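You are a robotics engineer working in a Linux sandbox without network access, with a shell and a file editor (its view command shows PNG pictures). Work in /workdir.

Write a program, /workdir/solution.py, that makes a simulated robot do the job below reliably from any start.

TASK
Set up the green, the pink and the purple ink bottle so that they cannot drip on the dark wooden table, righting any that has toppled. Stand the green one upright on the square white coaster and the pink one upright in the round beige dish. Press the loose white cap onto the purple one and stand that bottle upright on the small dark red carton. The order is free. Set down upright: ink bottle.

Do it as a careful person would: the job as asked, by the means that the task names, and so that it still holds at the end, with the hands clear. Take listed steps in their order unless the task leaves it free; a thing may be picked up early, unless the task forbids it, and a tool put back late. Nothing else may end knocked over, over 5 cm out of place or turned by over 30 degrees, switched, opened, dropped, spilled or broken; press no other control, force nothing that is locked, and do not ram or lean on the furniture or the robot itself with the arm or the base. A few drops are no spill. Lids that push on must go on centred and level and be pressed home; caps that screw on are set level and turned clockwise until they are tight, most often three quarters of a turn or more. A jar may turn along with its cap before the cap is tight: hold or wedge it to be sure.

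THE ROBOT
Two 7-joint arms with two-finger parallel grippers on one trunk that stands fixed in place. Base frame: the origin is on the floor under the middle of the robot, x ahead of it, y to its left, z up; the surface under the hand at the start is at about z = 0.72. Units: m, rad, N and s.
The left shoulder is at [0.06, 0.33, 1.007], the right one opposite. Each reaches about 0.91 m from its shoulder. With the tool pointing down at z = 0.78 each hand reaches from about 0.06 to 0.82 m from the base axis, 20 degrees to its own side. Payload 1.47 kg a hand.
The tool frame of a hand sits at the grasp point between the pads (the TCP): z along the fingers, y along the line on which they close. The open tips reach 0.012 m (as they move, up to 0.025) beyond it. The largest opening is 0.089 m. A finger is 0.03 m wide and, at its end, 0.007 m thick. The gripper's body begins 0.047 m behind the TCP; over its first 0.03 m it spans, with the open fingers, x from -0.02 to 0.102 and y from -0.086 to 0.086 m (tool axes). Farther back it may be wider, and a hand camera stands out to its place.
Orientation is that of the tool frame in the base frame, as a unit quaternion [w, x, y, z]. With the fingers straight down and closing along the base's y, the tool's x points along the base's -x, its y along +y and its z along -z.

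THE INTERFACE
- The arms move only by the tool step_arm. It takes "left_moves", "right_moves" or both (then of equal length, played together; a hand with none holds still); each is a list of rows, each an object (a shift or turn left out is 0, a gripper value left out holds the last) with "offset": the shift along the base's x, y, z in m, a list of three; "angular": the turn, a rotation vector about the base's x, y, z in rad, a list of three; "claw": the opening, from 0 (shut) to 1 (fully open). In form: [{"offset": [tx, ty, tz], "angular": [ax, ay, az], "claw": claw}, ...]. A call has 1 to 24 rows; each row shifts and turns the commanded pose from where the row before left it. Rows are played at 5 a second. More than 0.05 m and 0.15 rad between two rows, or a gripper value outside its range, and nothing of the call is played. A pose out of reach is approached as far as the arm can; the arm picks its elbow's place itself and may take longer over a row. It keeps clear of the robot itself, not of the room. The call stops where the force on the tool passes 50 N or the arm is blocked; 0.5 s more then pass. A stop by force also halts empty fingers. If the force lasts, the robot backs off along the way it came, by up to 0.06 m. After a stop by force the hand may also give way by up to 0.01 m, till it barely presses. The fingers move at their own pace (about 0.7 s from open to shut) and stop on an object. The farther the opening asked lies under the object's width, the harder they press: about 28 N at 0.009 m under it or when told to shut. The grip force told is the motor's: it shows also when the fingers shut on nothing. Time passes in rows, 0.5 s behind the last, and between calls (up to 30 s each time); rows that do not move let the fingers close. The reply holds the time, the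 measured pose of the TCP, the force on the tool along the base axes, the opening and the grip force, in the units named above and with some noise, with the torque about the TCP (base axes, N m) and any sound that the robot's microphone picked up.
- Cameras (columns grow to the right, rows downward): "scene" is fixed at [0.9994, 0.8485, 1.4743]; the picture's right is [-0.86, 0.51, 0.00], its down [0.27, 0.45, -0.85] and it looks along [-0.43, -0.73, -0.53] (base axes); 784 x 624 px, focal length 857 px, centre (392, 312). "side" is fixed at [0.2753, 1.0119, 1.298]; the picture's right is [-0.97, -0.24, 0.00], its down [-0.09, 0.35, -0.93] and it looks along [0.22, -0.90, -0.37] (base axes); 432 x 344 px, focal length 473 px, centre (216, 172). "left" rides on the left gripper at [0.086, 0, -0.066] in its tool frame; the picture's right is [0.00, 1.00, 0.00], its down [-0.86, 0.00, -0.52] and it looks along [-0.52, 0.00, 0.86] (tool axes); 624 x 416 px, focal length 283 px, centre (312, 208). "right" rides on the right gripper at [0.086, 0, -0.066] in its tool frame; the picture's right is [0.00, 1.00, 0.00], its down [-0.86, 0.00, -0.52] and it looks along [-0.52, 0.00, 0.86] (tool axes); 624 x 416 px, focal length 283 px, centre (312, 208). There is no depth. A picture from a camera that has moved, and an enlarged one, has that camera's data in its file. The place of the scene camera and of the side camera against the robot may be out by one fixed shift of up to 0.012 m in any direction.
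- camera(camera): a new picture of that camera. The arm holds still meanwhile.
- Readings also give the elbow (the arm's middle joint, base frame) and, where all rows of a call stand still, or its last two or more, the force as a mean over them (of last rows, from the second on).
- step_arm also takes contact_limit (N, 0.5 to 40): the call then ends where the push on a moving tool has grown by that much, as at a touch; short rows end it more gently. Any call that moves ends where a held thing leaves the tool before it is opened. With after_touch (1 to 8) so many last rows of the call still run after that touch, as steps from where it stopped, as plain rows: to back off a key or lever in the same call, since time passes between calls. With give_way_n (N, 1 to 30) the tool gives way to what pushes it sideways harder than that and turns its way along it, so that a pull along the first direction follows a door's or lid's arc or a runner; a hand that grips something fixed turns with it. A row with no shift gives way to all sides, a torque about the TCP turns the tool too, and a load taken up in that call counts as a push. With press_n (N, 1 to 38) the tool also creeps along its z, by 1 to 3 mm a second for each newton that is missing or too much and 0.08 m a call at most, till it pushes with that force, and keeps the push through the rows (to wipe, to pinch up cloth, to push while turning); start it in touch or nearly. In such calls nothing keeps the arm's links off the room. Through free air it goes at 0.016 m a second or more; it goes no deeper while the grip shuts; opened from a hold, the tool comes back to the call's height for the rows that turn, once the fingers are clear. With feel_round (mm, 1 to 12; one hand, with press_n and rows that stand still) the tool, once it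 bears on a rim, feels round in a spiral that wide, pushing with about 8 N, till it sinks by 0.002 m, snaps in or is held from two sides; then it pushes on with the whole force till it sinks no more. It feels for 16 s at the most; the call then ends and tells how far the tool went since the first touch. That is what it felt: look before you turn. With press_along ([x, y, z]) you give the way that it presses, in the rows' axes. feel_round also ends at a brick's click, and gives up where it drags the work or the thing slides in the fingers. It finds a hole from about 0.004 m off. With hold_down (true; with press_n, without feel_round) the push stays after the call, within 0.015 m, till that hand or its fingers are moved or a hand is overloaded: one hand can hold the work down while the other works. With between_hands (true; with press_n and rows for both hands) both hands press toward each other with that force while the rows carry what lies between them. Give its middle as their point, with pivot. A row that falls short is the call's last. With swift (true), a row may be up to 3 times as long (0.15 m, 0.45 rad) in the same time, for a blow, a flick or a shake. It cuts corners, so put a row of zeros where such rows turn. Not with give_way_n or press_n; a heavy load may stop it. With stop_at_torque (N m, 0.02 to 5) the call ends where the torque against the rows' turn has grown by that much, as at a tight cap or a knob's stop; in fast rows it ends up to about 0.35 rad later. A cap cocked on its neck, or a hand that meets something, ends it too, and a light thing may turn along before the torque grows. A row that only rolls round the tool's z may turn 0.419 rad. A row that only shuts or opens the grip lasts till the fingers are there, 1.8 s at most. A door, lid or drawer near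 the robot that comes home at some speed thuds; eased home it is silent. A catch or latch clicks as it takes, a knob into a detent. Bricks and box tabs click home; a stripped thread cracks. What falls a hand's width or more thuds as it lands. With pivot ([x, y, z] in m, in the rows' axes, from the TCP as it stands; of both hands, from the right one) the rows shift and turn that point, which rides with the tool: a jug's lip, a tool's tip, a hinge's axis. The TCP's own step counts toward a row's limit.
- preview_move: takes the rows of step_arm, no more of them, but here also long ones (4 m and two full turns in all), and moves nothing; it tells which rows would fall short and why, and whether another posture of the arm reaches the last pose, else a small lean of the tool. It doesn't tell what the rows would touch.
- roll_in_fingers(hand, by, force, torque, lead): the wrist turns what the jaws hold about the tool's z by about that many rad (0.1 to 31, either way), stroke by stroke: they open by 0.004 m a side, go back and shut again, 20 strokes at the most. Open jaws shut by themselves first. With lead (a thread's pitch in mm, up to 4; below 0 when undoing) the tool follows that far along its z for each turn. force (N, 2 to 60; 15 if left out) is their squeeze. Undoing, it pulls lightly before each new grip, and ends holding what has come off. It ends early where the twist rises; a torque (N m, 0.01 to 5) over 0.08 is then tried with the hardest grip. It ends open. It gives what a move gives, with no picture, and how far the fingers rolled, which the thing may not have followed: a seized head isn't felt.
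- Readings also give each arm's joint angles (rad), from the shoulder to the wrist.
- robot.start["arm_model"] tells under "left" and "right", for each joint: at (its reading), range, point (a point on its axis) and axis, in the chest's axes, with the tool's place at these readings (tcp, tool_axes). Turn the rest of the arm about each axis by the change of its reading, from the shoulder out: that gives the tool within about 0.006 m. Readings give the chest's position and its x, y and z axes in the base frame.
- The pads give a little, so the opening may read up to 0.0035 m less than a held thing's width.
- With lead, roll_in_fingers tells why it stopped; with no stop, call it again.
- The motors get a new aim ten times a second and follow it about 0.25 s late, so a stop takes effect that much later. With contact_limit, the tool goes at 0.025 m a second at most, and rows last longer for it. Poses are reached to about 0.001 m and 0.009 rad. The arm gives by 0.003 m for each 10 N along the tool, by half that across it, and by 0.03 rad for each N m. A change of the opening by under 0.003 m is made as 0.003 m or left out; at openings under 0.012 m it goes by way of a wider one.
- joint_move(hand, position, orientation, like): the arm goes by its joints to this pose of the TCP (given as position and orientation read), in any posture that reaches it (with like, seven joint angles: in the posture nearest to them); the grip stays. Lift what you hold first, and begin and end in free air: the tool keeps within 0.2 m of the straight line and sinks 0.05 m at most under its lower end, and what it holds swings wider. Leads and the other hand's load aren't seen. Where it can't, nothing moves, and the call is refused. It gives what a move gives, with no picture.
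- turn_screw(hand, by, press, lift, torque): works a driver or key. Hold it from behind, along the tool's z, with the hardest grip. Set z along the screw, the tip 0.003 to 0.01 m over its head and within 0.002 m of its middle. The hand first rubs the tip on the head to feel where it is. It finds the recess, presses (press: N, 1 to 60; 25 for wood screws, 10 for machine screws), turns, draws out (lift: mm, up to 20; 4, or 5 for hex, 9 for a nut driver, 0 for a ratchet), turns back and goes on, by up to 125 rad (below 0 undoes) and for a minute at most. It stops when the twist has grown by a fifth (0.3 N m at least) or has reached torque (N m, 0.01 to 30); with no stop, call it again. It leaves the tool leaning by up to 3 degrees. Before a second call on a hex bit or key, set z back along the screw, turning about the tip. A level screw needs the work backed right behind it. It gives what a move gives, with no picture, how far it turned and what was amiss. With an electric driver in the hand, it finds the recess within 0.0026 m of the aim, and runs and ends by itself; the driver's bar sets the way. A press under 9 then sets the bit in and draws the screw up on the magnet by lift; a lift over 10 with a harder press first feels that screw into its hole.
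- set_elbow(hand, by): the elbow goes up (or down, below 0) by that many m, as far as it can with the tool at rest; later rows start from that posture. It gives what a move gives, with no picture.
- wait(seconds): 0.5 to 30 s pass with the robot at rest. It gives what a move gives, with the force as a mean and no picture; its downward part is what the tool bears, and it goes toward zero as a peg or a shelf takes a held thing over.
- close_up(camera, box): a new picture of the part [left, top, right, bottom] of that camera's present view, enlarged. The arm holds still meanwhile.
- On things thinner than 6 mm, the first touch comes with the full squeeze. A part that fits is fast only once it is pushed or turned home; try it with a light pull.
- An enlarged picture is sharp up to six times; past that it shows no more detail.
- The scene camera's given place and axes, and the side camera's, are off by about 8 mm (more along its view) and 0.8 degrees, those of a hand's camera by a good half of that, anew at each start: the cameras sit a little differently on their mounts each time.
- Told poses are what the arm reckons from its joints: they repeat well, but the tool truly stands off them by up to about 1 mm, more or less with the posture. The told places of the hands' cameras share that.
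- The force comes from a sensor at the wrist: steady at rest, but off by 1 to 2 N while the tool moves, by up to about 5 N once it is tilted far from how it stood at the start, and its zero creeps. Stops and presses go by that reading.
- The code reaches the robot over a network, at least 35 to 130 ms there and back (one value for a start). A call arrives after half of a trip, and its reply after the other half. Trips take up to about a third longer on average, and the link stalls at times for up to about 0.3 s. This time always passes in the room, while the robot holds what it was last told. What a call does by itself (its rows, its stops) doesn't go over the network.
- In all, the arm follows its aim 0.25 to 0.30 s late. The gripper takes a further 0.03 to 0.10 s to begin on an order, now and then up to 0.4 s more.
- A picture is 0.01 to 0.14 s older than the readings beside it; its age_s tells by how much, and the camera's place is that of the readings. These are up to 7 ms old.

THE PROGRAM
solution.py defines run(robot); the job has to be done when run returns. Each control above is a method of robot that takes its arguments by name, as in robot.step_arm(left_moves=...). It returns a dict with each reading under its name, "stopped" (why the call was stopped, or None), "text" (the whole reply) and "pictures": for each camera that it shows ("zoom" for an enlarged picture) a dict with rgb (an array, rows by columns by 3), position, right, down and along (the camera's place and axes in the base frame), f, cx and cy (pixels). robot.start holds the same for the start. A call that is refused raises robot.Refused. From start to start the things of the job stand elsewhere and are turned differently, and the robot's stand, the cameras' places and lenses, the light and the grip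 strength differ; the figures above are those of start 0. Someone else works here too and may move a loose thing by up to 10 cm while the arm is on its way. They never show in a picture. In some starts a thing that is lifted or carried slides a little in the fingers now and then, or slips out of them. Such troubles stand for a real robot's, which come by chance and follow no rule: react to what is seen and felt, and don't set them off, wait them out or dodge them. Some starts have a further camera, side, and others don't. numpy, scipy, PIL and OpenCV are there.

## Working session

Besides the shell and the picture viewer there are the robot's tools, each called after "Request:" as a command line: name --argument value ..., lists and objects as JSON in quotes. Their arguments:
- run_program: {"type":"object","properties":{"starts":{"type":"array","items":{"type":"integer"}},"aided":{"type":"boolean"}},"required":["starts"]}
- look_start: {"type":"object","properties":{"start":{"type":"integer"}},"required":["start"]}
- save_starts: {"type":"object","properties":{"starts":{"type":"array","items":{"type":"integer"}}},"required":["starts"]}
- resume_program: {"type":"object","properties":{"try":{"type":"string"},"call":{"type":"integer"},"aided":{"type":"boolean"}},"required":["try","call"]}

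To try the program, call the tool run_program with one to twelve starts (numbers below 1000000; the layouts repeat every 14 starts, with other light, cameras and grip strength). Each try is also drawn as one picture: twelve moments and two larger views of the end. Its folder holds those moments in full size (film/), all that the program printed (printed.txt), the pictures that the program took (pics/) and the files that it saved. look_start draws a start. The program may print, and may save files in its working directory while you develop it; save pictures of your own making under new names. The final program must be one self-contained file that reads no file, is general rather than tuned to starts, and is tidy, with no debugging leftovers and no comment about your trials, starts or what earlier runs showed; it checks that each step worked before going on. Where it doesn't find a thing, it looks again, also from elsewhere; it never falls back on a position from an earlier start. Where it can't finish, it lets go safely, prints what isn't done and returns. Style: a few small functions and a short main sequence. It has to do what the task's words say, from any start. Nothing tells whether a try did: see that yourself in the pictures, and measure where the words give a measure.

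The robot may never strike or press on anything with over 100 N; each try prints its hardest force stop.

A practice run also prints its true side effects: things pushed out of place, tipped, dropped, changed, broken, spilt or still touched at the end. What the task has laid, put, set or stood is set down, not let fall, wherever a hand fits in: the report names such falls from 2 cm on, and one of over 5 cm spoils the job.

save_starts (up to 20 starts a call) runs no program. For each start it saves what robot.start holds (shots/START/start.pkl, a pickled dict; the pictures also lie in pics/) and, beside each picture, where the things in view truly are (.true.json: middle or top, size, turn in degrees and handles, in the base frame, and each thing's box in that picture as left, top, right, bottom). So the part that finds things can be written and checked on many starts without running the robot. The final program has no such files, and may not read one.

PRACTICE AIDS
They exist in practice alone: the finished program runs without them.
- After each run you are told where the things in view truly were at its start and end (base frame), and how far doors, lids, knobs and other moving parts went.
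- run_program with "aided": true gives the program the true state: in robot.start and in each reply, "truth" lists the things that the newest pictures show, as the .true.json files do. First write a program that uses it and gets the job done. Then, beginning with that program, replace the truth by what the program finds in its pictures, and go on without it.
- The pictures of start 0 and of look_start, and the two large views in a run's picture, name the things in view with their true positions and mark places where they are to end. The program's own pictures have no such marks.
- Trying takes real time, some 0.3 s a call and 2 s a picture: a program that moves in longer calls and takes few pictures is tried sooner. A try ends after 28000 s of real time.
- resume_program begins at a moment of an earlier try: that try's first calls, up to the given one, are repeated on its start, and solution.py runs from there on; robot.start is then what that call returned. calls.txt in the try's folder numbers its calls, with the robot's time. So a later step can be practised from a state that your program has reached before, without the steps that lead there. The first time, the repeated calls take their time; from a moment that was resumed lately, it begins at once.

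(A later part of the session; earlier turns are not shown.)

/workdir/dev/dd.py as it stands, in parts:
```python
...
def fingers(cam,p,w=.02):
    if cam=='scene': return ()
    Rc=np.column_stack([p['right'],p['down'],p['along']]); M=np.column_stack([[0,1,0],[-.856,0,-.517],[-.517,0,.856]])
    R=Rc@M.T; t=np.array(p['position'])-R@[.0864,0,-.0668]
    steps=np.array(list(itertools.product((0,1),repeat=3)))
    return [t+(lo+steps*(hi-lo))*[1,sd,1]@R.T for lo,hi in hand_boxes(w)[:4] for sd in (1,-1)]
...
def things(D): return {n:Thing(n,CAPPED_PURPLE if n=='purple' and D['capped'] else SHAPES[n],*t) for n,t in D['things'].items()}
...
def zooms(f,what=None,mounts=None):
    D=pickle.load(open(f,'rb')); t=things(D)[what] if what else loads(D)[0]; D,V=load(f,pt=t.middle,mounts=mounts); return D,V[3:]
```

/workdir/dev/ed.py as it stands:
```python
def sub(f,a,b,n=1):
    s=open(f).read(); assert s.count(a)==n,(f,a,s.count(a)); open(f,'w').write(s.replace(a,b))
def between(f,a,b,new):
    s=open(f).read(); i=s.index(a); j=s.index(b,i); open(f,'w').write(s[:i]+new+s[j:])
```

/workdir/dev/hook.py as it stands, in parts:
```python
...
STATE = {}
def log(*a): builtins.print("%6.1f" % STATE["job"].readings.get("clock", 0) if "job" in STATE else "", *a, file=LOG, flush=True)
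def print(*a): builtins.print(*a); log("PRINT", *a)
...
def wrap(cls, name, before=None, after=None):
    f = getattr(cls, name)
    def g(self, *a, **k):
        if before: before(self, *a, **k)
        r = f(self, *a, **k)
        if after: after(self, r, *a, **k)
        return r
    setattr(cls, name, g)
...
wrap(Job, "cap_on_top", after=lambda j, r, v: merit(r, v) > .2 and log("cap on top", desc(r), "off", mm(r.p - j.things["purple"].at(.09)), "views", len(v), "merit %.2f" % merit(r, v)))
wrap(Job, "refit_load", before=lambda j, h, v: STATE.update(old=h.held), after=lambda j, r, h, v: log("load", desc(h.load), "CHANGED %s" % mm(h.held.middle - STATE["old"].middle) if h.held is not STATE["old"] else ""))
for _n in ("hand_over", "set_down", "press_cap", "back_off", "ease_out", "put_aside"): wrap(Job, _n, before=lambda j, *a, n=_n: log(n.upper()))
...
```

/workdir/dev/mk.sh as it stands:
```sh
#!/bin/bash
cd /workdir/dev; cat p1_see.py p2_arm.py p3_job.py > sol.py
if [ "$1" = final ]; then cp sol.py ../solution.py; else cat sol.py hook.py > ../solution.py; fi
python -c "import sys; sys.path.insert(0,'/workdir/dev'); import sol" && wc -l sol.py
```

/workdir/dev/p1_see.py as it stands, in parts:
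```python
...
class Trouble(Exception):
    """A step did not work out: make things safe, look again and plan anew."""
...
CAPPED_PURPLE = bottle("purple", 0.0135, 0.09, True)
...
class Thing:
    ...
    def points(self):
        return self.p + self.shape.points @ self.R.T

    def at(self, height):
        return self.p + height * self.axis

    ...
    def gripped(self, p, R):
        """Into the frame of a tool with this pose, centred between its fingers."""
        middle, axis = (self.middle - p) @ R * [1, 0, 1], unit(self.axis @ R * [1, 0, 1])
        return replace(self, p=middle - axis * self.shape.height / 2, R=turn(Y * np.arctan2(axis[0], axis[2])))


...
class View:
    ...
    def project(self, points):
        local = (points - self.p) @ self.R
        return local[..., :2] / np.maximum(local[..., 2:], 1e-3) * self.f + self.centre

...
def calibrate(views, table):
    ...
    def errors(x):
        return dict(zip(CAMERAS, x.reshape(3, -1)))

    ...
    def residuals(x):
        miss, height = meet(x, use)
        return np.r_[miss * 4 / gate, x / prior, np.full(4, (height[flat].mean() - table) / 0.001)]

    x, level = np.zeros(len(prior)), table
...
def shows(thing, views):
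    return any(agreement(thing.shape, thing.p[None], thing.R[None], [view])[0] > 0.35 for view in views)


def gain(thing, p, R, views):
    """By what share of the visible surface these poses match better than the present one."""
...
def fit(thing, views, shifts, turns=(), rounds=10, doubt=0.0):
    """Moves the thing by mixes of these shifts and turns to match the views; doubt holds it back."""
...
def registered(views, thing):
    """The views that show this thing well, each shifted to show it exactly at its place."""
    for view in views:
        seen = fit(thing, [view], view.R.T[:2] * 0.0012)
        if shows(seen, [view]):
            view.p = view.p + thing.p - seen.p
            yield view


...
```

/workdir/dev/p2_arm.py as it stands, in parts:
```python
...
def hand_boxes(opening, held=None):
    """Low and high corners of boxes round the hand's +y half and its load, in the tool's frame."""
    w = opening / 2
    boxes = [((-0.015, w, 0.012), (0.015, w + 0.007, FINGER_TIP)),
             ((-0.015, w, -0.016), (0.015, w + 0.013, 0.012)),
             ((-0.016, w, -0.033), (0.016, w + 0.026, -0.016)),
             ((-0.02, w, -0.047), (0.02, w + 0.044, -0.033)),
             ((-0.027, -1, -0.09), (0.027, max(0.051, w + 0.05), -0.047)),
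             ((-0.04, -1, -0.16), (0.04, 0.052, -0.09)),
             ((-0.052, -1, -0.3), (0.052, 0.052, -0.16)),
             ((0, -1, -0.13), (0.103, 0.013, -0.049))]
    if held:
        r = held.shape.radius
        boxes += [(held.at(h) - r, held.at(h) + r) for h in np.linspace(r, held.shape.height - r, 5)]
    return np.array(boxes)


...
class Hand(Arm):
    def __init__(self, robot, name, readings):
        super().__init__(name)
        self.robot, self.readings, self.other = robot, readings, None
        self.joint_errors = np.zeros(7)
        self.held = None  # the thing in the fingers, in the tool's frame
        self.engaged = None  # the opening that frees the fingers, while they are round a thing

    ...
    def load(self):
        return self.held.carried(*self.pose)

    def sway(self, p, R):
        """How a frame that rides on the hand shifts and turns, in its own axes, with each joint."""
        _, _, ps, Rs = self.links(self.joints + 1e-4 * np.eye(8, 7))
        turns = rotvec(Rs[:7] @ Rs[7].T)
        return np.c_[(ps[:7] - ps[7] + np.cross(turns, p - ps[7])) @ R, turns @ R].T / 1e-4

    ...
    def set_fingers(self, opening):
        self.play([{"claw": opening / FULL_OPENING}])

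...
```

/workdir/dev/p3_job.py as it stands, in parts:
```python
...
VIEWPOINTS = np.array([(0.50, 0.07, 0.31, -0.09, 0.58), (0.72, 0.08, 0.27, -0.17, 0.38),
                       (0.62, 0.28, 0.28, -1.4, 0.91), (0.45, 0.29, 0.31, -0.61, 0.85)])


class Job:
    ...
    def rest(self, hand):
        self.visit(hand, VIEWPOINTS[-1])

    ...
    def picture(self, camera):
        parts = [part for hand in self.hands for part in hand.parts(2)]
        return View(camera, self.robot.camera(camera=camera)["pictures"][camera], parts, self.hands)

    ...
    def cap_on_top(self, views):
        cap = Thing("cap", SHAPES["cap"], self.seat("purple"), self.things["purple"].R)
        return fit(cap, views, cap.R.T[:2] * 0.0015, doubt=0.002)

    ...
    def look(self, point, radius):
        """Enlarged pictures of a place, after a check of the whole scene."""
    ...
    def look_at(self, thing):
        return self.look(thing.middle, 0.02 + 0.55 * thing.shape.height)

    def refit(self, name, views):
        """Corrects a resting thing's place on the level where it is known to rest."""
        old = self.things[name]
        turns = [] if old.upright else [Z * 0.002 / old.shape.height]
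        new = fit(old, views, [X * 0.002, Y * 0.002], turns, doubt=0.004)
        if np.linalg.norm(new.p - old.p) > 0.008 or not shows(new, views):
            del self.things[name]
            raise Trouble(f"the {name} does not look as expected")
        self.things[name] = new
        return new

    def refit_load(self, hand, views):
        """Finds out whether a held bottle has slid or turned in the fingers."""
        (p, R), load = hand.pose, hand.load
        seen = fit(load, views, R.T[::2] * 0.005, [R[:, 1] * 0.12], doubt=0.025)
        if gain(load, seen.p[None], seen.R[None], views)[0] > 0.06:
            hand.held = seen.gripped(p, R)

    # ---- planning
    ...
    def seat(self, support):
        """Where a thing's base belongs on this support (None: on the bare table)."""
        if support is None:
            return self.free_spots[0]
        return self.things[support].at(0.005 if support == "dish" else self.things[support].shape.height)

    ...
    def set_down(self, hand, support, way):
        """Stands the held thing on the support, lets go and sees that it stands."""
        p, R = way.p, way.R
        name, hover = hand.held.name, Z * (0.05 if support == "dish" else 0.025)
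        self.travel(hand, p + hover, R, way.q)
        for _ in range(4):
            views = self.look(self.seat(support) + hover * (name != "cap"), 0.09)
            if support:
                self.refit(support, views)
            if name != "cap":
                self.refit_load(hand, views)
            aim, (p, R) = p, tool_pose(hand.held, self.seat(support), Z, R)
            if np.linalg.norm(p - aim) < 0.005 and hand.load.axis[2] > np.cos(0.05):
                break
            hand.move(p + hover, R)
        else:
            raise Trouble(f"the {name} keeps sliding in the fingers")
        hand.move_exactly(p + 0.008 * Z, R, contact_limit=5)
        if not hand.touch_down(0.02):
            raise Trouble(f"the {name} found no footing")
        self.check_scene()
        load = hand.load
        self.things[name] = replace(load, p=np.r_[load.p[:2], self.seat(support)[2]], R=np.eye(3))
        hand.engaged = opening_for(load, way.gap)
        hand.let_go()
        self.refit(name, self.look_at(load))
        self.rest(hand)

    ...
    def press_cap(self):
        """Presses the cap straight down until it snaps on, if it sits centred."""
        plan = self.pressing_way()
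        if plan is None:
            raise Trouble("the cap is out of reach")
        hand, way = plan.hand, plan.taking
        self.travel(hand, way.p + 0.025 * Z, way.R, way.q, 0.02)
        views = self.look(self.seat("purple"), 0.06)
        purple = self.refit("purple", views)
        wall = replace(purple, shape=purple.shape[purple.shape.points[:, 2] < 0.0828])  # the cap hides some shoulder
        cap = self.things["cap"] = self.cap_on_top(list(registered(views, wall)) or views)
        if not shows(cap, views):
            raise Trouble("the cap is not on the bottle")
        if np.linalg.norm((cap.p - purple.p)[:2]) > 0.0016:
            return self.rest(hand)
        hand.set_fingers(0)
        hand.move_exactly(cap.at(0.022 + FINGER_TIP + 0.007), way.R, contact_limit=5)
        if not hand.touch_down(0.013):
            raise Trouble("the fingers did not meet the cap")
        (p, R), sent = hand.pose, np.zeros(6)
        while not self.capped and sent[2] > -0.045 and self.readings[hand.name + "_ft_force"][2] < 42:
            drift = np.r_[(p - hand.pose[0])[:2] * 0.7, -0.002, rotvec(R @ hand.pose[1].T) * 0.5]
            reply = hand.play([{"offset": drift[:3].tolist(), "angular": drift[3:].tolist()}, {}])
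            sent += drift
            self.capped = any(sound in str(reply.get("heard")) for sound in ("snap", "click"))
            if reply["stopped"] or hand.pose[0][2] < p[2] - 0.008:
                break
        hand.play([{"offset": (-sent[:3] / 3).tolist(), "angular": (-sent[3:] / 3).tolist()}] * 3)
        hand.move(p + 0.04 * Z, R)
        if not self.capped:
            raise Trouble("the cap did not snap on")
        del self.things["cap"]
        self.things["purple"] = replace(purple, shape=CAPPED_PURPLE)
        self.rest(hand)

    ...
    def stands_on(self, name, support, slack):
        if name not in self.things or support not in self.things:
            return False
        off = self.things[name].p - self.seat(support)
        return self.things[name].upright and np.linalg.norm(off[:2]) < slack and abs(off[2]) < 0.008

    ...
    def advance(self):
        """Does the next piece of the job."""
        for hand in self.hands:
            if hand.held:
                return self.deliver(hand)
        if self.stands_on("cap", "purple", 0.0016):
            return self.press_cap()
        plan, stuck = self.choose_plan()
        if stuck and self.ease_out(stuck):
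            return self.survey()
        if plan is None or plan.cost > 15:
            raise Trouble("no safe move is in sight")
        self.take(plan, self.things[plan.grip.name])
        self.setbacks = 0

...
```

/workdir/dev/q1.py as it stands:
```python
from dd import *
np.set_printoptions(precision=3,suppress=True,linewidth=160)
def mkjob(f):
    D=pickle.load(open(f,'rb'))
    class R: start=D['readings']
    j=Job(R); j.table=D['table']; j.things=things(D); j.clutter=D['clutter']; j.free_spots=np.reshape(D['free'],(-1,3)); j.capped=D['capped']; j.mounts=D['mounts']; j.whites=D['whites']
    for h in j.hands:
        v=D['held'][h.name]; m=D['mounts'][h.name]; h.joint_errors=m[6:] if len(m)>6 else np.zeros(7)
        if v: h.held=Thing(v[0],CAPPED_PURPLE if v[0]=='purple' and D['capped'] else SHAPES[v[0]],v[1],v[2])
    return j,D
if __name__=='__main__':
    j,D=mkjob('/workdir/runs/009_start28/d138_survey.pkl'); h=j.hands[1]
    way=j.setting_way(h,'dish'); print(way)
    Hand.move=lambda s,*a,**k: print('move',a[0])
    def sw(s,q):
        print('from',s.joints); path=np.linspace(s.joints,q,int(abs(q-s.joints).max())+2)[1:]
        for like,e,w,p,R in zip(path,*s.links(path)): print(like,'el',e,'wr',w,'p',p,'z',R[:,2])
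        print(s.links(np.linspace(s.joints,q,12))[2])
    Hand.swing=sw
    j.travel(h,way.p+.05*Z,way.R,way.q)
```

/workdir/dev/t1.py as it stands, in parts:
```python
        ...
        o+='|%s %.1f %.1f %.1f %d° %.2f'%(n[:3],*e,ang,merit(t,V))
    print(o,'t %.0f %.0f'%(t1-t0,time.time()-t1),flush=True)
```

```bash
cd /workdir/dev && cat > e35.py <<'E'
from ed import *
P1,P2,P3='p1_see.py','p2_arm.py','p3_job.py'
sub(P1,'''        return np.r_[miss * 4 / gate, x / prior, np.full(4, (height[flat].mean() - table) / 0.001)]
''','''        strays = np.ravel([view.sway[:3] @ errors(x)[view.camera][6:] for view in views])
        return np.r_[miss * 4 / gate, x / prior, strays / 0.0005, np.full(4, (height[flat].mean() - table) / 0.001)]
''')
sub(P1,'''view.R.T[:2] * 0.0012)''','''view.R.T[:2] * 0.002)''')
sub(P2,'''        r = held.shape.radius
        boxes += [(held.at(h) - r, held.at(h) + r) for h in np.linspace(r, held.shape.height - r, 5)]
''','''        r, length = held.shape.radius, held.shape.height
        slide = 0.1 * length
        boxes += [(held.at(h) - r, held.at(h) + r) for h in np.linspace(r - slide, length - r, 5)]
''')
sub(P3,'''        return self.look(thing.middle, 0.02 + 0.55 * thing.shape.height)
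''','''        return self.look(thing.middle, 0.08)
''')
sub(P3,'''        old = self.things[name]
        turns =''','''        if name == "cap" and self.stands_on("cap", "purple", 0.012):
            return self.refit_cap(views)
        old = self.things[name]
        turns =''')
sub(P3,'''    def refit_load(self, hand, views):
        """Finds out whether a held bottle has slid or turned in the fingers."""
        (p, R), load = hand.pose, hand.load
        seen = fit(load, views, R.T[::2] * 0.005, [R[:, 1] * 0.12], doubt=0.025)
        if gain(load, seen.p[None], seen.R[None], views)[0] > 0.06:
            hand.held = seen.gripped(p, R)
''','''    def refit_cap(self, views):
        """Measures the cap that sits on the purple bottle against that bottle, picture by picture."""
        purple = self.refit("purple", views)
        wall = replace(purple, shape=purple.shape[purple.shape.points[:, 2] < 0.0828])  # the cap hides some shoulder
        cap = self.things["cap"] = self.cap_on_top(list(registered(views, wall)) or views)
        if not shows(cap, views):
            raise Trouble("the cap is not on the bottle")
        return cap

    def refit_load(self, hand, views):
        """Finds out whether a held bottle has slid or turned in the fingers."""
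        (p, R), load, slides = hand.pose, hand.load, np.array([0, 0.012, -0.012, -0.024])
        fits = [fit(replace(load, p=load.at(slide)), views, R.T[::2] * 0.005, [R[:, 1] * 0.12], doubt=0.025)
                for slide in slides]
        gains = gain(load, np.array([t.p for t in fits]), np.array([t.R for t in fits]), views) - 3 * abs(slides)
        if gains.max() > 0.06:
            hand.held = fits[gains.argmax()].gripped(p, R)
''')
sub(P3,'''Z * (0.05 if support == "dish" else 0.025)''','''Z * (0.025 if support == "purple" else 0.045)''')
between(P3,'''        views = self.look(self.seat("purple"), 0.06)''','''        hand.set_fingers(0)''','''        cap = self.refit_cap(self.look_at(self.things["cap"]))
        if not self.stands_on("cap", "purple", CAP_PLAY):
            return self.rest(hand)
''')
sub(P3,'''replace(purple, shape=CAPPED_PURPLE)''','''replace(self.things["purple"], shape=CAPPED_PURPLE)''')
sub(P3,'''self.stands_on("cap", "purple", 0.0016)''','''self.stands_on("cap", "purple", CAP_PLAY)''')
sub(P3,'''(0.45, 0.29, 0.31, -0.61, 0.85)])
''','''(0.45, 0.29, 0.31, -0.61, 0.85)])
CAP_PLAY = 0.0016  # how far off centre the cap may sit to be pressed on
''')
E
python e35.py && ./mk.sh && cat > q34.py <<'E'
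# refit_load on every recorded look with a bottle in hand; refit_cap on every look with the cap on top
from q1 import *
import glob
from multiprocessing import Pool
def one(f):
    j,D=mkjob(f); h=[h for h in j.hands if h.held]
    if 'readings' not in D['last'][0][2]: return
    if h and h[0].held.name!='cap':
        h=h[0]; D,V=zooms(f); old=h.held; load=h.load; p,R=h.pose; slides=np.array([0, 0.012, -0.012, -0.024])
        fits=[fit(replace(load,p=load.at(s)),V,R.T[::2]*.005,[R[:,1]*.12],doubt=.025) for s in slides]
        g=gain(load,np.array([t.p for t in fits]),np.array([t.R for t in fits]),V); k=(g-3*abs(slides)).argmax()
        return 'L',f[8:],load.name,g,k,(fits[k].p-load.p)@load.axis*1e3,(fits[0].p-load.p)@load.axis*1e3
    if not h and j.stands_on('cap','purple',.012):
        D,V=zooms(f,'cap')
        if max(np.linalg.norm(v.project(j.things['cap'].middle)-np.array(v.rgb.shape[1::-1])/2) for v in V)>200: return
        try: c=j.refit_cap(V)
        except Trouble as e: return 'C',f[8:],str(e)
        return 'C',f[8:],(c.p-j.things['purple'].p)[:2]*1e3
with Pool(2) as p: O=[o for o in p.map(one,sorted(glob.glob('../runs/02*/d???_look.pkl'))) if o]
np.set_printoptions(precision=2)
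L=[o for o in O if o[0]=='L']; print(len(L))
for o in L:
    if o[4] and o[3][o[4]]-3*.012*[0,1,1,2][o[4]]>.06 or abs(o[6])>4: print(*o[1:5],'%.0f %.0f'%o[5:])
np.set_printoptions(precision=1); last=None
for o in O:
    if o[0]=='C':
        r=o[1].split('/')[0]
        print(('\n'+r if r!=last else ''),o[2],end=''); last=r
E
OMP_NUM_THREADS=1 timeout 570 python q34.py
```

```text
1338 sol.py
114
020_start214/d332_look.pkl purple [ 0.16 -0.02  0.15 -0.06] 0 -4 -4
020_start224/d565_look.pkl purple [ 0.15 -0.09  0.21 -0.15] 2 -4 -2
021_start236/d351_look.pkl purple [0.45 0.26 0.66 0.69] 2 -22 -6
021_start236/d357_look.pkl purple [ 0.02 -0.05  0.21  0.21] 2 -18 -1
021_start236/d381_look.pkl purple [ 0.06 -0.02  0.26  0.27] 2 -18 -2
021_start236/d387_look.pkl purple [0.03 0.02 0.26 0.26] 2 -15 1
021_start236/d411_look.pkl purple [0.01 0.   0.25 0.25] 2 -16 1

020_start214 [0.1 0.5] [-0.1 -0.8]
020_start215 [0.1 0. ] [-0.1 -0.3]
020_start216 [ 0.  -0.2] [0. 0.]
020_start217 [14.6 -7.7]
020_start218 [-0.1  0.5] [-0.1 -0.6]
020_start219 [-0.8  0.6] [-0.2  0.2]
020_start221 [-0.4 -0.2] [-0.3  0.5] [-0.5  0.5] [-0.  -0.1]
020_start222 [-0.1 -0.6] [-0.2 -0.8]
020_start224 [0.6 0.5] [ 0.1 -0.4]
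020_start225 [1.4 1.4] [1.3 1.4] [-0.3  0.1] [-0.1  0.1]
020_start226 the purple does not look as expected [1.6 0.3] [1.3 0.3] [ 0.  -0.5]
021_start227 [-0.2  0.1] [-0.5 -0.3]
021_start228 [-0.2  0.2] [-0.4 -0.2]
021_start229 [ 0.3 -2.4] [ 0.4 -2.6]
021_start230 [ 0.1 -0.5] [-0.1 -0.5]
021_start231 [ 1.5 -0.1] [ 0.1 -0.3]
021_start232 [-0.3  0.5] [-0.4 -0.7]
021_start233 [-0.3  0.5] [-0. -0.]
021_start235 [-0.6 -0.2] [-0.3 -0.8]
021_start236 [-0.  -0.4] [-0.3 -0.7]
021_start237 [-0.6  0.6] [-0.7 -0.5]
021_start238 [-0.2  0.5] [0. 0.]
021_start239 the purple does not look as expected [-0.4 -0.4]
```

```bash
cd /workdir/dev && python - <<'E'
from ed import *
P3='p3_job.py'
sub(P3,'self.stands_on("cap", "purple", 0.012)','self.stands_on("cap", "purple", 0.008)')
sub(P3,'''        if not shows(cap, views):
            raise Trouble("the cap is not on''','''        if not shows(cap, views) or not self.stands_on("cap", "purple", 0.008):
            raise Trouble("the cap is not on''')
sub('hook.py','''wrap(Job, "refit_load", before''','''wrap(Job, "survey", before=lambda j: STATE.update(first=not j.mounts), after=lambda j, r: STATE["first"] and log("mounts", {c: np.round(m * 1e3).astype(int).tolist() for c, m in j.mounts.items()}))
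wrap(Job, "refit_load", before''')
E
./mk.sh; for f in p1_see p2_arm p3_job; do cp $f.py $f.py.v8; done; awk 'length>120 {print FILENAME":"FNR": "length}' p?_*.py | grep -v p2_act; python -m pyflakes sol.py 2>&1 | head
```

```text
1338 sol.py
p3_job.py:337: 121
p3_job.py:506: 122
python3.13: No module named pyflakes
```

Request:
run_program --starts '[240,241,242,243,244,245,246,247,249,250,251,252]'

```text
start 240: the program ran to its end; ended at 374 s after 403 calls; force stops 0; side effects: none; picture: runs/023_start240/film.png
truly, at the start (base frame, m): ink refill middle [0.62, 0.097, 0.79], turned -180.0 degrees; coaster blank middle [0.537, -0.076, 0.722], turned -3.0 degrees; ink refill middle [0.701, 0.034, 0.734], turned -127.0 degrees; sorting dish middle [0.521, 0.124, 0.738], turned -98.0 degrees; ink refill middle [0.531, -0.187, 0.765], turned -152.0 degrees; gems carton middle [0.778, 0.076, 0.75], turned 6.0 degrees; ink refill cap middle [0.62, 0.097, 0.841], turned -180.0 degrees; packing tape middle [0.495, 0.285, 0.744], turned 180.0 degrees; ink refill cap middle [0.53, 0.03, 0.731], turned 180.0 degrees; ink refill cap middle [0.625, -0.2, 0.825], turned 180.0 degrees; rubber stamp middle [0.64, 0.09, 0.735], turned 180.0 degrees; ink refill middle [0.625, -0.2, 0.769], turned 180.0 degrees; storage box middle [0.66, -0.2, 0.795], turned 180.0 degrees; paper pad middle [0.764, 0.219, 0.75], turned 179.0 degrees; paper pad middle [0.76, 0.223, 0.738], turned 178.0 degrees; paper pad middle [0.762, 0.223, 0.726], turned -180.0 degrees
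truly, at the end (base frame, m): ink refill middle [0.538, -0.075, 0.764], turned 161.0 degrees; coaster blank middle [0.537, -0.076, 0.722], turned -3.0 degrees; ink refill middle [0.522, 0.125, 0.77], turned -172.0 degrees; sorting dish middle [0.521, 0.124, 0.738], turned -98.0 degrees; ink refill middle [0.778, 0.074, 0.825], turned -127.0 degrees; gems carton middle [0.778, 0.076, 0.75], turned 6.0 degrees; ink refill cap middle [0.522, 0.125, 0.826], turned -172.0 degrees; ink refill cap middle [0.625, -0.2, 0.825], turned 180.0 degrees; packing tape middle [0.495, 0.285, 0.744], turned 180.0 degrees; ink refill cap middle [0.538, -0.075, 0.815], turned 161.0 degrees; ink refill middle [0.625, -0.2, 0.769], turned 180.0 degrees; storage box middle [0.66, -0.2, 0.795], turned 180.0 degrees; file folder middle [0.651, 0.591, 0.903], turned -133.0 degrees; file folder middle [0.651, 0.59, 0.897], turned -133.0 degrees; ring binder middle [0.649, 0.591, 0.869], turned -133.0 degrees; file folder middle [0.665, 0.595, 0.908], turned -133.0 degrees
All three bottles stand in their places and the purple one is capped.

start 241: the program ran to its end; ended at 389 s after 391 calls; force stops 0; side effects: none; picture: runs/023_start241/film.png
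truly, at the start (base frame, m): ink refill middle [0.67, 0.047, 0.79], turned -180.0 degrees; coaster blank middle [0.558, -0.106, 0.722], turned 62.0 degrees; ink refill middle [0.749, -0.026, 0.734], turned -105.0 degrees; sorting dish middle [0.514, 0.071, 0.738], turned 101.0 degrees; ink refill middle [0.483, -0.302, 0.765], turned 93.0 degrees; gems carton middle [0.746, -0.088, 0.75], turned 65.0 degrees; ink refill cap middle [0.67, 0.047, 0.841], turned -180.0 degrees; packing tape middle [0.545, 0.235, 0.744], turned 180.0 degrees; ink refill cap middle [0.58, -0.02, 0.731], turned 180.0 degrees; rubber stamp middle [0.69, 0.04, 0.735], turned 180.0 degrees; ink refill cap middle [0.675, -0.25, 0.825], turned 180.0 degrees; ink refill middle [0.675, -0.25, 0.769], turned 180.0 degrees; storage box middle [0.71, -0.25, 0.795], turned 180.0 degrees; paper pad middle [0.814, 0.169, 0.75], turned 179.0 degrees; paper pad middle [0.81, 0.173, 0.738], turned 178.0 degrees; ink refill cap middle [0.803, -0.041, 0.734], turned -105.0 degrees
truly, at the end (base frame, m): ink refill middle [0.558, -0.104, 0.764], turned 165.0 degrees; coaster blank middle [0.558, -0.106, 0.722], turned 62.0 degrees; ink refill middle [0.515, 0.07, 0.77], turned -44.0 degrees; sorting dish middle [0.514, 0.071, 0.738], turned 101.0 degrees; ink refill middle [0.746, -0.088, 0.825], turned 123.0 degrees; gems carton middle [0.746, -0.088, 0.75], turned 65.0 degrees; ink refill cap middle [0.558, -0.104, 0.815], turned 165.0 degrees; packing tape middle [0.545, 0.235, 0.744], turned 180.0 degrees; ink refill cap middle [0.515, 0.07, 0.826], turned -44.0 degrees; ink refill cap middle [0.675, -0.25, 0.825], turned 180.0 degrees; ink refill middle [0.675, -0.25, 0.769], turned 180.0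 degrees; storage box middle [0.71, -0.25, 0.795], turned 180.0 degrees; file folder middle [0.701, 0.541, 0.903], turned -133.0 degrees; file folder middle [0.701, 0.54, 0.897], turned -133.0 degrees; ring binder middle [0.699, 0.541, 0.869], turned -133.0 degrees; file folder middle [0.715, 0.545, 0.908], turned -133.0 degrees
All three bottles stand in their places and the purple one is capped.

start 242: the program ran to its end; ended at 416 s after 421 calls; force stops 0; side effects: none; picture: runs/023_start242/film.png
truly, at the start (base frame, m): ink refill middle [0.62, 0.147, 0.79], turned -180.0 degrees; coaster blank middle [0.658, -0.016, 0.722], turned 9.0 degrees; ink refill middle [0.7, 0.076, 0.734], turned -100.0 degrees; sorting dish middle [0.479, 0.186, 0.738], turned 59.0 degrees; ink refill middle [0.437, -0.127, 0.765], turned -175.0 degrees; gems carton middle [0.791, 0.127, 0.75], turned 36.0 degrees; ink refill cap middle [0.62, 0.147, 0.841], turned -180.0 degrees; packing tape middle [0.495, 0.335, 0.744], turned 180.0 degrees; ink refill cap middle [0.625, -0.15, 0.825], turned 180.0 degrees; ink refill cap middle [0.53, 0.08, 0.731], turned 180.0 degrees; rubber stamp middle [0.64, 0.14, 0.735], turned 180.0 degrees; ink refill middle [0.625, -0.15, 0.769], turned 180.0 degrees; storage box middle [0.66, -0.15, 0.795], turned 180.0 degrees; paper pad middle [0.764, 0.269, 0.75], turned 179.0 degrees; paper pad middle [0.76, 0.273, 0.738], turned 178.0 degrees
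truly, at the end (base frame, m): ink refill middle [0.659, -0.016, 0.764], turned -178.0 degrees; coaster blank middle [0.658, -0.016, 0.722], turned 9.0 degrees; ink refill middle [0.479, 0.187, 0.77], turned -37.0 degrees; sorting dish middle [0.479, 0.186, 0.738], turned 59.0 degrees; ink refill middle [0.792, 0.125, 0.825], turned -145.0 degrees; gems carton middle [0.791, 0.127, 0.75], turned 36.0 degrees; ink refill cap middle [0.479, 0.187, 0.826], turned -37.0 degrees; packing tape middle [0.495, 0.335, 0.744], turned 180.0 degrees; ink refill cap middle [0.625, -0.15, 0.825], turned 180.0 degrees; ink refill middle [0.625, -0.15, 0.769], turned 180.0 degrees; storage box middle [0.66, -0.15, 0.795], turned 180.0 degrees; rubber stamp middle [0.64, 0.14, 0.735], turned 180.0 degrees; ink refill cap middle [0.659, -0.016, 0.815], turned -178.0 degrees; ink refill cap middle [0.792, 0.125, 0.881], turned -151.0 degrees; paper pad middle [0.764, 0.269, 0.75], turned 179.0 degrees; lid middle [0.785, -0.14, 0.814], turned 180.0 degrees
All three bottles stand in their places and the purple one is capped.

start 243: the program ran to its end; ended at 371 s after 361 calls; force stops 0; side effects: none; picture: runs/023_start243/film.png
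truly, at the start (base frame, m): ink refill middle [0.67, 0.047, 0.79], turned -180.0 degrees; coaster blank middle [0.708, -0.128, 0.722], turned -179.0 degrees; ink refill middle [0.701, -0.017, 0.734], turned -123.0 degrees; sorting dish middle [0.54, 0.09, 0.738], turned 180.0 degrees; ink refill middle [0.572, -0.113, 0.765], turned -176.0 degrees; gems carton middle [0.799, 0.027, 0.75], turned -91.0 degrees; ink refill cap middle [0.675, -0.25, 0.825], turned 180.0 degrees; packing tape middle [0.545, 0.235, 0.744], turned 180.0 degrees; ink refill cap middle [0.67, 0.047, 0.841], turned -180.0 degrees; ink refill middle [0.675, -0.25, 0.769], turned 180.0 degrees; storage box middle [0.71, -0.25, 0.795], turned 180.0 degrees; ink refill cap middle [0.58, -0.02, 0.731], turned 180.0 degrees; rubber stamp middle [0.69, 0.04, 0.735], turned 180.0 degrees; lid middle [0.835, -0.24, 0.814], turned 180.0 degrees; button jar middle [0.835, -0.24, 0.769], turned 180.0 degrees; ink refill cap middle [0.748, -0.048, 0.734], turned -123.0 degrees
truly, at the end (base frame, m): ink refill middle [0.708, -0.128, 0.764], turned 120.0 degrees; coaster blank middle [0.708, -0.128, 0.722], turned -179.0 degrees; ink refill middle [0.543, 0.091, 0.77], turned -18.0 degrees; sorting dish middle [0.54, 0.09, 0.738], turned 180.0 degrees; ink refill middle [0.799, 0.029, 0.825], turned -131.0 degrees; gems carton middle [0.799, 0.027, 0.75], turned -91.0 degrees; ink refill cap middle [0.543, 0.091, 0.826], turned -18.0 degrees; packing tape middle [0.545, 0.235, 0.744], turned 180.0 degrees; ink refill cap middle [0.675, -0.25, 0.825], turned 180.0 degrees; ink refill middle [0.675, -0.25, 0.769], turned 180.0 degrees; storage box middle [0.71, -0.25, 0.795], turned 180.0 degrees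; ink refill cap middle [0.708, -0.128, 0.815], turned 120.0 degrees; file folder middle [0.701, 0.541, 0.903], turned -133.0 degrees; file folder middle [0.701, 0.54, 0.897], turned -133.0 degrees; ring binder middle [0.699, 0.541, 0.869], turned -133.0 degrees; file folder middle [0.715, 0.545, 0.908], turned -133.0 degrees
All three bottles stand in their places and the purple one is capped.

start 244: the program ran to its end; ended at 378 s after 351 calls; force stops 0; side effects: none; picture: runs/023_start244/film.png
truly, at the start (base frame, m): ink refill middle [0.62, 0.047, 0.79], turned -180.0 degrees; coaster blank middle [0.547, -0.108, 0.722], turned -82.0 degrees; ink refill middle [0.608, -0.055, 0.734], turned -122.0 degrees; sorting dish middle [0.509, 0.086, 0.738], turned 2.0 degrees; ink refill middle [0.476, -0.019, 0.765], turned 158.0 degrees; gems carton middle [0.759, -0.016, 0.75], turned -156.0 degrees; ink refill cap middle [0.625, -0.25, 0.825], turned 180.0 degrees; ink refill cap middle [0.62, 0.047, 0.841], turned -180.0 degrees; packing tape middle [0.495, 0.235, 0.744], turned 180.0 degrees; ink refill middle [0.625, -0.25, 0.769], turned 180.0 degrees; storage box middle [0.66, -0.25, 0.795], turned 180.0 degrees; ink refill cap middle [0.53, -0.02, 0.731], turned 180.0 degrees; ink refill cap middle [0.655, -0.085, 0.734], turned -122.0 degrees; rubber stamp middle [0.64, 0.04, 0.735], turned 180.0 degrees; lid middle [0.785, -0.24, 0.814], turned 180.0 degrees
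truly, at the end (base frame, m): ink refill middle [0.547, -0.109, 0.764], turned 166.0 degrees; coaster blank middle [0.547, -0.109, 0.722], turned -82.0 degrees; ink refill middle [0.509, 0.087, 0.77], turned -123.0 degrees; sorting dish middle [0.509, 0.086, 0.738], turned 2.0 degrees; ink refill middle [0.76, -0.016, 0.825], turned 144.0 degrees; gems carton middle [0.759, -0.016, 0.75], turned -156.0 degrees; ink refill cap middle [0.625, -0.25, 0.825], turned 180.0 degrees; ink refill cap middle [0.509, 0.087, 0.826], turned -123.0 degrees; packing tape middle [0.495, 0.235, 0.744], turned 180.0 degrees; ink refill cap middle [0.547, -0.109, 0.815], turned 166.0 degrees; ink refill middle [0.625, -0.25, 0.769], turned 180.0 degrees; storage box middle [0.66, -0.25, 0.795], turned 180.0 degrees; file folder middle [0.651, 0.541, 0.903], turned -133.0 degrees; file folder middle [0.651, 0.54, 0.897], turned -133.0 degrees; ring binder middle [0.649, 0.541, 0.869], turned -133.0 degrees; file folder middle [0.665, 0.545, 0.908], turned -133.0 degrees
All three bottles stand in their places and the purple one is capped.

start 245: the program ran to its end; ended at 466 s after 449 calls; force stops 0; side effects: none; picture: runs/023_start245/film.png
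truly, at the start (base frame, m): ink refill middle [0.62, 0.097, 0.79], turned -180.0 degrees; coaster blank middle [0.467, -0.085, 0.722], turned 61.0 degrees; ink refill middle [0.697, 0.007, 0.734], turned 83.0 degrees; sorting dish middle [0.49, 0.14, 0.738], turned 180.0 degrees; ink refill middle [0.551, -0.198, 0.765], turned 83.0 degrees; gems carton middle [0.747, -0.055, 0.75], turned -15.0 degrees; ink refill cap middle [0.62, 0.097, 0.841], turned -180.0 degrees; ink refill cap middle [0.625, -0.2, 0.825], turned 180.0 degrees; packing tape middle [0.495, 0.285, 0.744], turned 180.0 degrees; ink refill cap middle [0.53, 0.03, 0.731], turned 180.0 degrees; ink refill middle [0.625, -0.2, 0.769], turned 180.0 degrees; storage box middle [0.66, -0.2, 0.795], turned 180.0 degrees; rubber stamp middle [0.64, 0.09, 0.735], turned 180.0 degrees; lid middle [0.785, -0.19, 0.814], turned 180.0 degrees; paper pad middle [0.764, 0.219, 0.75], turned 179.0 degrees; paper pad middle [0.76, 0.223, 0.738], turned 178.0 degrees
truly, at the end (base frame, m): ink refill middle [0.468, -0.085, 0.764], turned 150.0 degrees; coaster blank middle [0.467, -0.085, 0.722], turned 61.0 degrees; ink refill middle [0.491, 0.14, 0.77], turned 47.0 degrees; sorting dish middle [0.49, 0.14, 0.738], turned 180.0 degrees; ink refill middle [0.748, -0.056, 0.825], turned 84.0 degrees; gems carton middle [0.748, -0.056, 0.75], turned -15.0 degrees; ink refill cap middle [0.491, 0.14, 0.826], turned 47.0 degrees; ink refill cap middle [0.625, -0.2, 0.825], turned 180.0 degrees; packing tape middle [0.495, 0.285, 0.744], turned 180.0 degrees; ink refill cap middle [0.468, -0.085, 0.815], turned 150.0 degrees; ink refill middle [0.625, -0.2, 0.769], turned 180.0 degrees; storage box middle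 [0.66, -0.2, 0.795], turned 180.0 degrees; file folder middle [0.651, 0.591, 0.903], turned -133.0 degrees; file folder middle [0.651, 0.59, 0.897], turned -133.0 degrees; ring binder middle [0.649, 0.591, 0.869], turned -133.0 degrees; file folder middle [0.665, 0.595, 0.908], turned -133.0 degrees
truly, parts that move: clamp lamp power switch slides from 0 (shut) to 14 (open) mm: 0 at the start, 0 to 0 on the way, 0 at the end
Looking again: the pink left the fingers
All three bottles stand in their places and the purple one is capped.

start 246: the program ran to its end; ended at 661 s after 590 calls; force stops 0; side effects: none; picture: runs/023_start246/film.png
truly, at the start (base frame, m): ink refill middle [0.62, 0.097, 0.79], turned -180.0 degrees; coaster blank middle [0.587, -0.071, 0.722], turned -80.0 degrees; ink refill middle [0.697, 0.007, 0.734], turned 85.0 degrees; sorting dish middle [0.44, 0.128, 0.738], turned -103.0 degrees; ink refill middle [0.434, -0.163, 0.765], turned 154.0 degrees; gems carton middle [0.703, -0.043, 0.75], turned 175.0 degrees; ink refill cap middle [0.625, -0.2, 0.825], turned 180.0 degrees; ink refill cap middle [0.62, 0.097, 0.841], turned -180.0 degrees; ink refill middle [0.625, -0.2, 0.769], turned 180.0 degrees; storage box middle [0.66, -0.2, 0.795], turned 180.0 degrees; packing tape middle [0.495, 0.285, 0.744], turned 180.0 degrees; ink refill cap middle [0.53, 0.03, 0.731], turned 180.0 degrees; lid middle [0.785, -0.19, 0.814], turned 180.0 degrees; rubber stamp middle [0.64, 0.09, 0.735], turned 180.0 degrees
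truly, at the end (base frame, m): ink refill middle [0.587, -0.071, 0.764], turned 149.0 degrees; coaster blank middle [0.587, -0.071, 0.722], turned -80.0 degrees; ink refill middle [0.443, 0.127, 0.77], turned 26.0 degrees; sorting dish middle [0.44, 0.128, 0.738], turned -103.0 degrees; ink refill middle [0.704, -0.044, 0.825], turned 169.0 degrees; gems carton middle [0.703, -0.043, 0.75], turned 175.0 degrees; ink refill cap middle [0.443, 0.127, 0.826], turned 26.0 degrees; ink refill cap middle [0.625, -0.2, 0.825], turned 180.0 degrees; packing tape middle [0.495, 0.285, 0.744], turned 180.0 degrees; ink refill middle [0.625, -0.2, 0.769], turned 180.0 degrees; storage box middle [0.66, -0.2, 0.795], turned 180.0 degrees; ink refill cap middle [0.587, -0.071, 0.815], turned 149.0 degrees; file folder middle [0.651, 0.591, 0.903], turned -133.0 degrees; ink refill cap middle [0.704, -0.044, 0.881], turned -117.0 degrees; file folder middle [0.651, 0.59, 0.897], turned -133.0 degrees; ring binder middle [0.649, 0.591, 0.869], turned -133.0 degrees
Looking again: the cap left the fingers
Looking again: the green left the fingers
All three bottles stand in their places and the purple one is capped.

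start 247: the program ran to its end; ended at 397 s after 411 calls; force stops 0; side effects: none; picture: runs/023_start247/film.png
truly, at the start (base frame, m): ink refill middle [0.62, 0.147, 0.79], turned -180.0 degrees; coaster blank middle [0.5, 0.002, 0.722], turned -85.0 degrees; ink refill middle [0.684, 0.063, 0.734], turned 76.0 degrees; sorting dish middle [0.469, 0.19, 0.738], turned -32.0 degrees; ink refill middle [0.574, 0.016, 0.765], turned 3.0 degrees; gems carton middle [0.801, 0.089, 0.75], turned 92.0 degrees; ink refill cap middle [0.625, -0.15, 0.825], turned 180.0 degrees; ink refill middle [0.625, -0.15, 0.769], turned 180.0 degrees; storage box middle [0.66, -0.15, 0.795], turned 180.0 degrees; ink refill cap middle [0.62, 0.147, 0.841], turned -180.0 degrees; ink refill cap middle [0.53, 0.08, 0.731], turned 180.0 degrees; packing tape middle [0.495, 0.335, 0.744], turned 180.0 degrees; lid middle [0.785, -0.14, 0.814], turned 180.0 degrees; rubber stamp middle [0.64, 0.14, 0.735], turned 180.0 degrees; ink refill cap middle [0.739, 0.049, 0.734], turned 76.0 degrees; button jar middle [0.785, -0.14, 0.769], turned 180.0 degrees
truly, at the end (base frame, m): ink refill middle [0.501, 0.002, 0.764], turned -150.0 degrees; coaster blank middle [0.5, 0.002, 0.722], turned -85.0 degrees; ink refill middle [0.496, 0.142, 0.77], turned -39.0 degrees; sorting dish middle [0.496, 0.14, 0.738], turned -32.0 degrees; ink refill middle [0.801, 0.09, 0.825], turned -13.0 degrees; gems carton middle [0.801, 0.089, 0.75], turned 92.0 degrees; ink refill cap middle [0.496, 0.142, 0.826], turned -39.0 degrees; packing tape middle [0.495, 0.335, 0.744], turned 180.0 degrees; ink refill cap middle [0.625, -0.15, 0.825], turned 180.0 degrees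; ink refill middle [0.625, -0.15, 0.769], turned 180.0 degrees; storage box middle [0.66, -0.15, 0.795], turned 180.0 degrees; ink refill cap middle [0.501, 0.002, 0.815], turned -150.0 degrees; rubber stamp middle [0.64, 0.14, 0.735], turned 180.0 degrees; paper pad middle [0.764, 0.269, 0.75], turned 179.0 degrees; lid middle [0.785, -0.14, 0.814], turned 180.0 degrees; file folder middle [0.651, 0.641, 0.903], turned -133.0 degrees
Looking again: the dish is not where it was
All three bottles stand in their places and the purple one is capped.

start 249: the program ran to its end; ended at 398 s after 403 calls; force stops 0; side effects: none; picture: runs/023_start249/film.png
truly, at the start (base frame, m): ink refill middle [0.62, 0.097, 0.79], turned -180.0 degrees; coaster blank middle [0.447, -0.107, 0.722], turned 106.0 degrees; ink refill middle [0.607, 0.006, 0.734], turned 67.0 degrees; sorting dish middle [0.474, 0.132, 0.738], turned -1.0 degrees; ink refill middle [0.614, -0.035, 0.765], turned -86.0 degrees; gems carton middle [0.751, 0.034, 0.75], turned -68.0 degrees; packing tape middle [0.495, 0.285, 0.744], turned 180.0 degrees; ink refill cap middle [0.625, -0.2, 0.825], turned 180.0 degrees; ink refill cap middle [0.62, 0.097, 0.841], turned -180.0 degrees; ink refill middle [0.625, -0.2, 0.769], turned 180.0 degrees; storage box middle [0.66, -0.2, 0.795], turned 180.0 degrees; ink refill cap middle [0.53, 0.03, 0.731], turned 180.0 degrees; rubber stamp middle [0.64, 0.09, 0.735], turned 180.0 degrees; ink refill cap middle [0.659, -0.016, 0.734], turned 67.0 degrees; ring binder middle [0.649, 0.591, 0.869], turned -133.0 degrees; file folder middle [0.651, 0.591, 0.903], turned -133.0 degrees
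truly, at the end (base frame, m): ink refill middle [0.447, -0.107, 0.764], turned 150.0 degrees; coaster blank middle [0.447, -0.107, 0.722], turned 106.0 degrees; ink refill middle [0.475, 0.134, 0.77], turned 174.0 degrees; sorting dish middle [0.474, 0.132, 0.738], turned -1.0 degrees; ink refill middle [0.75, 0.035, 0.825], turned -57.0 degrees; gems carton middle [0.751, 0.034, 0.75], turned -68.0 degrees; ink refill cap middle [0.475, 0.134, 0.826], turned 174.0 degrees; ink refill cap middle [0.447, -0.107, 0.815], turned 150.0 degrees; ink refill cap middle [0.625, -0.2, 0.825], turned 180.0 degrees; packing tape middle [0.495, 0.285, 0.744], turned 180.0 degrees; ink refill middle [0.625, -0.2, 0.769], turned 180.0 degrees; storage box middle [0.66, -0.2, 0.795], turned 180.0 degrees; file folder middle [0.651, 0.591, 0.903], turned -133.0 degrees; file folder middle [0.651, 0.59, 0.897], turned -133.0 degrees; ring binder middle [0.649, 0.591, 0.869], turned -133.0 degrees; file folder middle [0.665, 0.595, 0.908], turned -133.0 degrees
All three bottles stand in their places and the purple one is capped.

start 250: the program ran to its end; ended at 402 s after 394 calls; force stops 0; side effects: none; picture: runs/023_start250/film.png
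truly, at the start (base frame, m): ink refill middle [0.62, 0.047, 0.79], turned -180.0 degrees; coaster blank middle [0.634, -0.099, 0.722], turned -78.0 degrees; ink refill middle [0.698, -0.037, 0.734], turned 81.0 degrees; sorting dish middle [0.526, 0.097, 0.738], turned -46.0 degrees; ink refill middle [0.477, -0.126, 0.765], turned -19.0 degrees; gems carton middle [0.775, -0.089, 0.75], turned -63.0 degrees; ink refill cap middle [0.62, 0.047, 0.841], turned -180.0 degrees; packing tape middle [0.495, 0.235, 0.744], turned 180.0 degrees; ink refill cap middle [0.625, -0.25, 0.825], turned 180.0 degrees; ink refill cap middle [0.53, -0.02, 0.731], turned 180.0 degrees; rubber stamp middle [0.64, 0.04, 0.735], turned 180.0 degrees; ink refill middle [0.625, -0.25, 0.769], turned 180.0 degrees; storage box middle [0.66, -0.25, 0.795], turned 180.0 degrees; paper pad middle [0.764, 0.169, 0.75], turned 179.0 degrees; paper pad middle [0.76, 0.173, 0.738], turned 178.0 degrees; paper pad middle [0.762, 0.173, 0.726], turned -180.0 degrees
truly, at the end (base frame, m): ink refill middle [0.633, -0.099, 0.764], turned -171.0 degrees; coaster blank middle [0.634, -0.099, 0.722], turned -78.0 degrees; ink refill middle [0.525, 0.094, 0.77], turned 9.0 degrees; sorting dish middle [0.526, 0.097, 0.738], turned -46.0 degrees; ink refill middle [0.776, -0.089, 0.825], turned -24.0 degrees; gems carton middle [0.775, -0.089, 0.75], turned -63.0 degrees; ink refill cap middle [0.625, -0.25, 0.825], turned 180.0 degrees; ink refill cap middle [0.525, 0.094, 0.826], turned 9.0 degrees; packing tape middle [0.495, 0.235, 0.744], turned 180.0 degrees; ink refill middle [0.625, -0.25, 0.769], turned 180.0 degrees; storage box middle [0.66, -0.25, 0.795], turned 180.0 degrees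; ink refill cap middle [0.633, -0.099, 0.815], turned -171.0 degrees; file folder middle [0.651, 0.541, 0.903], turned -133.0 degrees; file folder middle [0.651, 0.54, 0.897], turned -133.0 degrees; ring binder middle [0.649, 0.541, 0.869], turned -133.0 degrees; file folder middle [0.665, 0.545, 0.908], turned -133.0 degrees
All three bottles stand in their places and the purple one is capped.

start 251: the program ran to its end; ended at 483 s after 450 calls; force stops 0; side effects: none; picture: runs/023_start251/film.png
truly, at the start (base frame, m): ink refill middle [0.62, 0.147, 0.79], turned -180.0 degrees; coaster blank middle [0.476, -0.031, 0.722], turned 10.0 degrees; ink refill middle [0.694, 0.039, 0.734], turned 80.0 degrees; sorting dish middle [0.477, 0.172, 0.738], turned -55.0 degrees; ink refill middle [0.44, -0.152, 0.765], turned -136.0 degrees; gems carton middle [0.669, -0.024, 0.75], turned 152.0 degrees; ink refill cap middle [0.62, 0.147, 0.841], turned -180.0 degrees; ink refill cap middle [0.625, -0.15, 0.825], turned 180.0 degrees; packing tape middle [0.495, 0.335, 0.744], turned 180.0 degrees; ink refill middle [0.625, -0.15, 0.769], turned 180.0 degrees; storage box middle [0.66, -0.15, 0.795], turned 180.0 degrees; ink refill cap middle [0.53, 0.08, 0.731], turned 180.0 degrees; rubber stamp middle [0.64, 0.14, 0.735], turned 180.0 degrees; lid middle [0.785, -0.14, 0.814], turned 180.0 degrees
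truly, at the end (base frame, m): ink refill middle [0.476, -0.031, 0.764], turned 149.0 degrees; coaster blank middle [0.476, -0.031, 0.722], turned 10.0 degrees; ink refill middle [0.478, 0.173, 0.77], turned 125.0 degrees; sorting dish middle [0.477, 0.172, 0.738], turned -55.0 degrees; ink refill middle [0.67, -0.024, 0.825], turned -120.0 degrees; gems carton middle [0.669, -0.024, 0.75], turned 152.0 degrees; ink refill cap middle [0.478, 0.173, 0.826], turned 125.0 degrees; packing tape middle [0.495, 0.335, 0.744], turned 180.0 degrees; ink refill cap middle [0.625, -0.15, 0.825], turned 180.0 degrees; ink refill cap middle [0.476, -0.031, 0.815], turned 149.0 degrees; ink refill middle [0.625, -0.15, 0.769], turned 180.0 degrees; storage box middle [0.66, -0.15, 0.795], turned 180.0 degrees; ink refill cap middle [0.67, -0.024, 0.881], turned -155.0 degrees; rubber stamp middle [0.64, 0.14, 0.735], turned 180.0 degrees; paper pad middle [0.764, 0.269, 0.75], turned 179.0 degrees; file folder middle [0.651, 0.641, 0.903], turned -133.0 degrees
All three bottles stand in their places and the purple one is capped.

start 252: the program ran to its end; ended at 579 s after 529 calls; force stops 0; side effects: none; picture: runs/023_start252/film.png
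truly, at the start (base frame, m): ink refill middle [0.62, 0.097, 0.79], turned -180.0 degrees; coaster blank middle [0.495, -0.184, 0.722], turned -127.0 degrees; ink refill middle [0.691, 0.017, 0.734], turned -106.0 degrees; sorting dish middle [0.471, 0.127, 0.738], turned -170.0 degrees; ink refill middle [0.622, -0.04, 0.765], turned 27.0 degrees; gems carton middle [0.798, 0.045, 0.75], turned 148.0 degrees; ink refill cap middle [0.625, -0.2, 0.825], turned 180.0 degrees; ink refill cap middle [0.62, 0.097, 0.841], turned -180.0 degrees; packing tape middle [0.495, 0.285, 0.744], turned 180.0 degrees; ink refill middle [0.625, -0.2, 0.769], turned 180.0 degrees; storage box middle [0.66, -0.2, 0.795], turned 180.0 degrees; ink refill cap middle [0.53, 0.03, 0.731], turned 180.0 degrees; rubber stamp middle [0.64, 0.09, 0.735], turned 180.0 degrees; lid middle [0.785, -0.19, 0.814], turned 180.0 degrees; button jar middle [0.785, -0.19, 0.769], turned 180.0 degrees; paper pad middle [0.764, 0.219, 0.75], turned 179.0 degrees
truly, at the end (base frame, m): ink refill middle [0.494, -0.184, 0.764], turned 141.0 degrees; coaster blank middle [0.495, -0.184, 0.722], turned -127.0 degrees; ink refill middle [0.471, 0.128, 0.77], turned -45.0 degrees; sorting dish middle [0.471, 0.127, 0.738], turned -170.0 degrees; ink refill middle [0.798, 0.045, 0.825], turned 44.0 degrees; gems carton middle [0.798, 0.045, 0.75], turned 148.0 degrees; ink refill cap middle [0.494, -0.184, 0.815], turned 141.0 degrees; ink refill cap middle [0.471, 0.128, 0.826], turned -45.0 degrees; ink refill cap middle [0.625, -0.2, 0.825], turned 180.0 degrees; packing tape middle [0.495, 0.285, 0.744], turned 180.0 degrees; ink refill middle [0.625, -0.2, 0.769], turned 180.0 degrees; storage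 box middle [0.66, -0.2, 0.795], turned 180.0 degrees; file folder middle [0.651, 0.591, 0.903], turned -133.0 degrees; file folder middle [0.651, 0.59, 0.897], turned -133.0 degrees; ring binder middle [0.649, 0.591, 0.869], turned -133.0 degrees; file folder middle [0.665, 0.595, 0.908], turned -133.0 degrees
Looking again: the green left the fingers
Looking again: the green left the fingers
All three bottles stand in their places and the purple one is capped.
```

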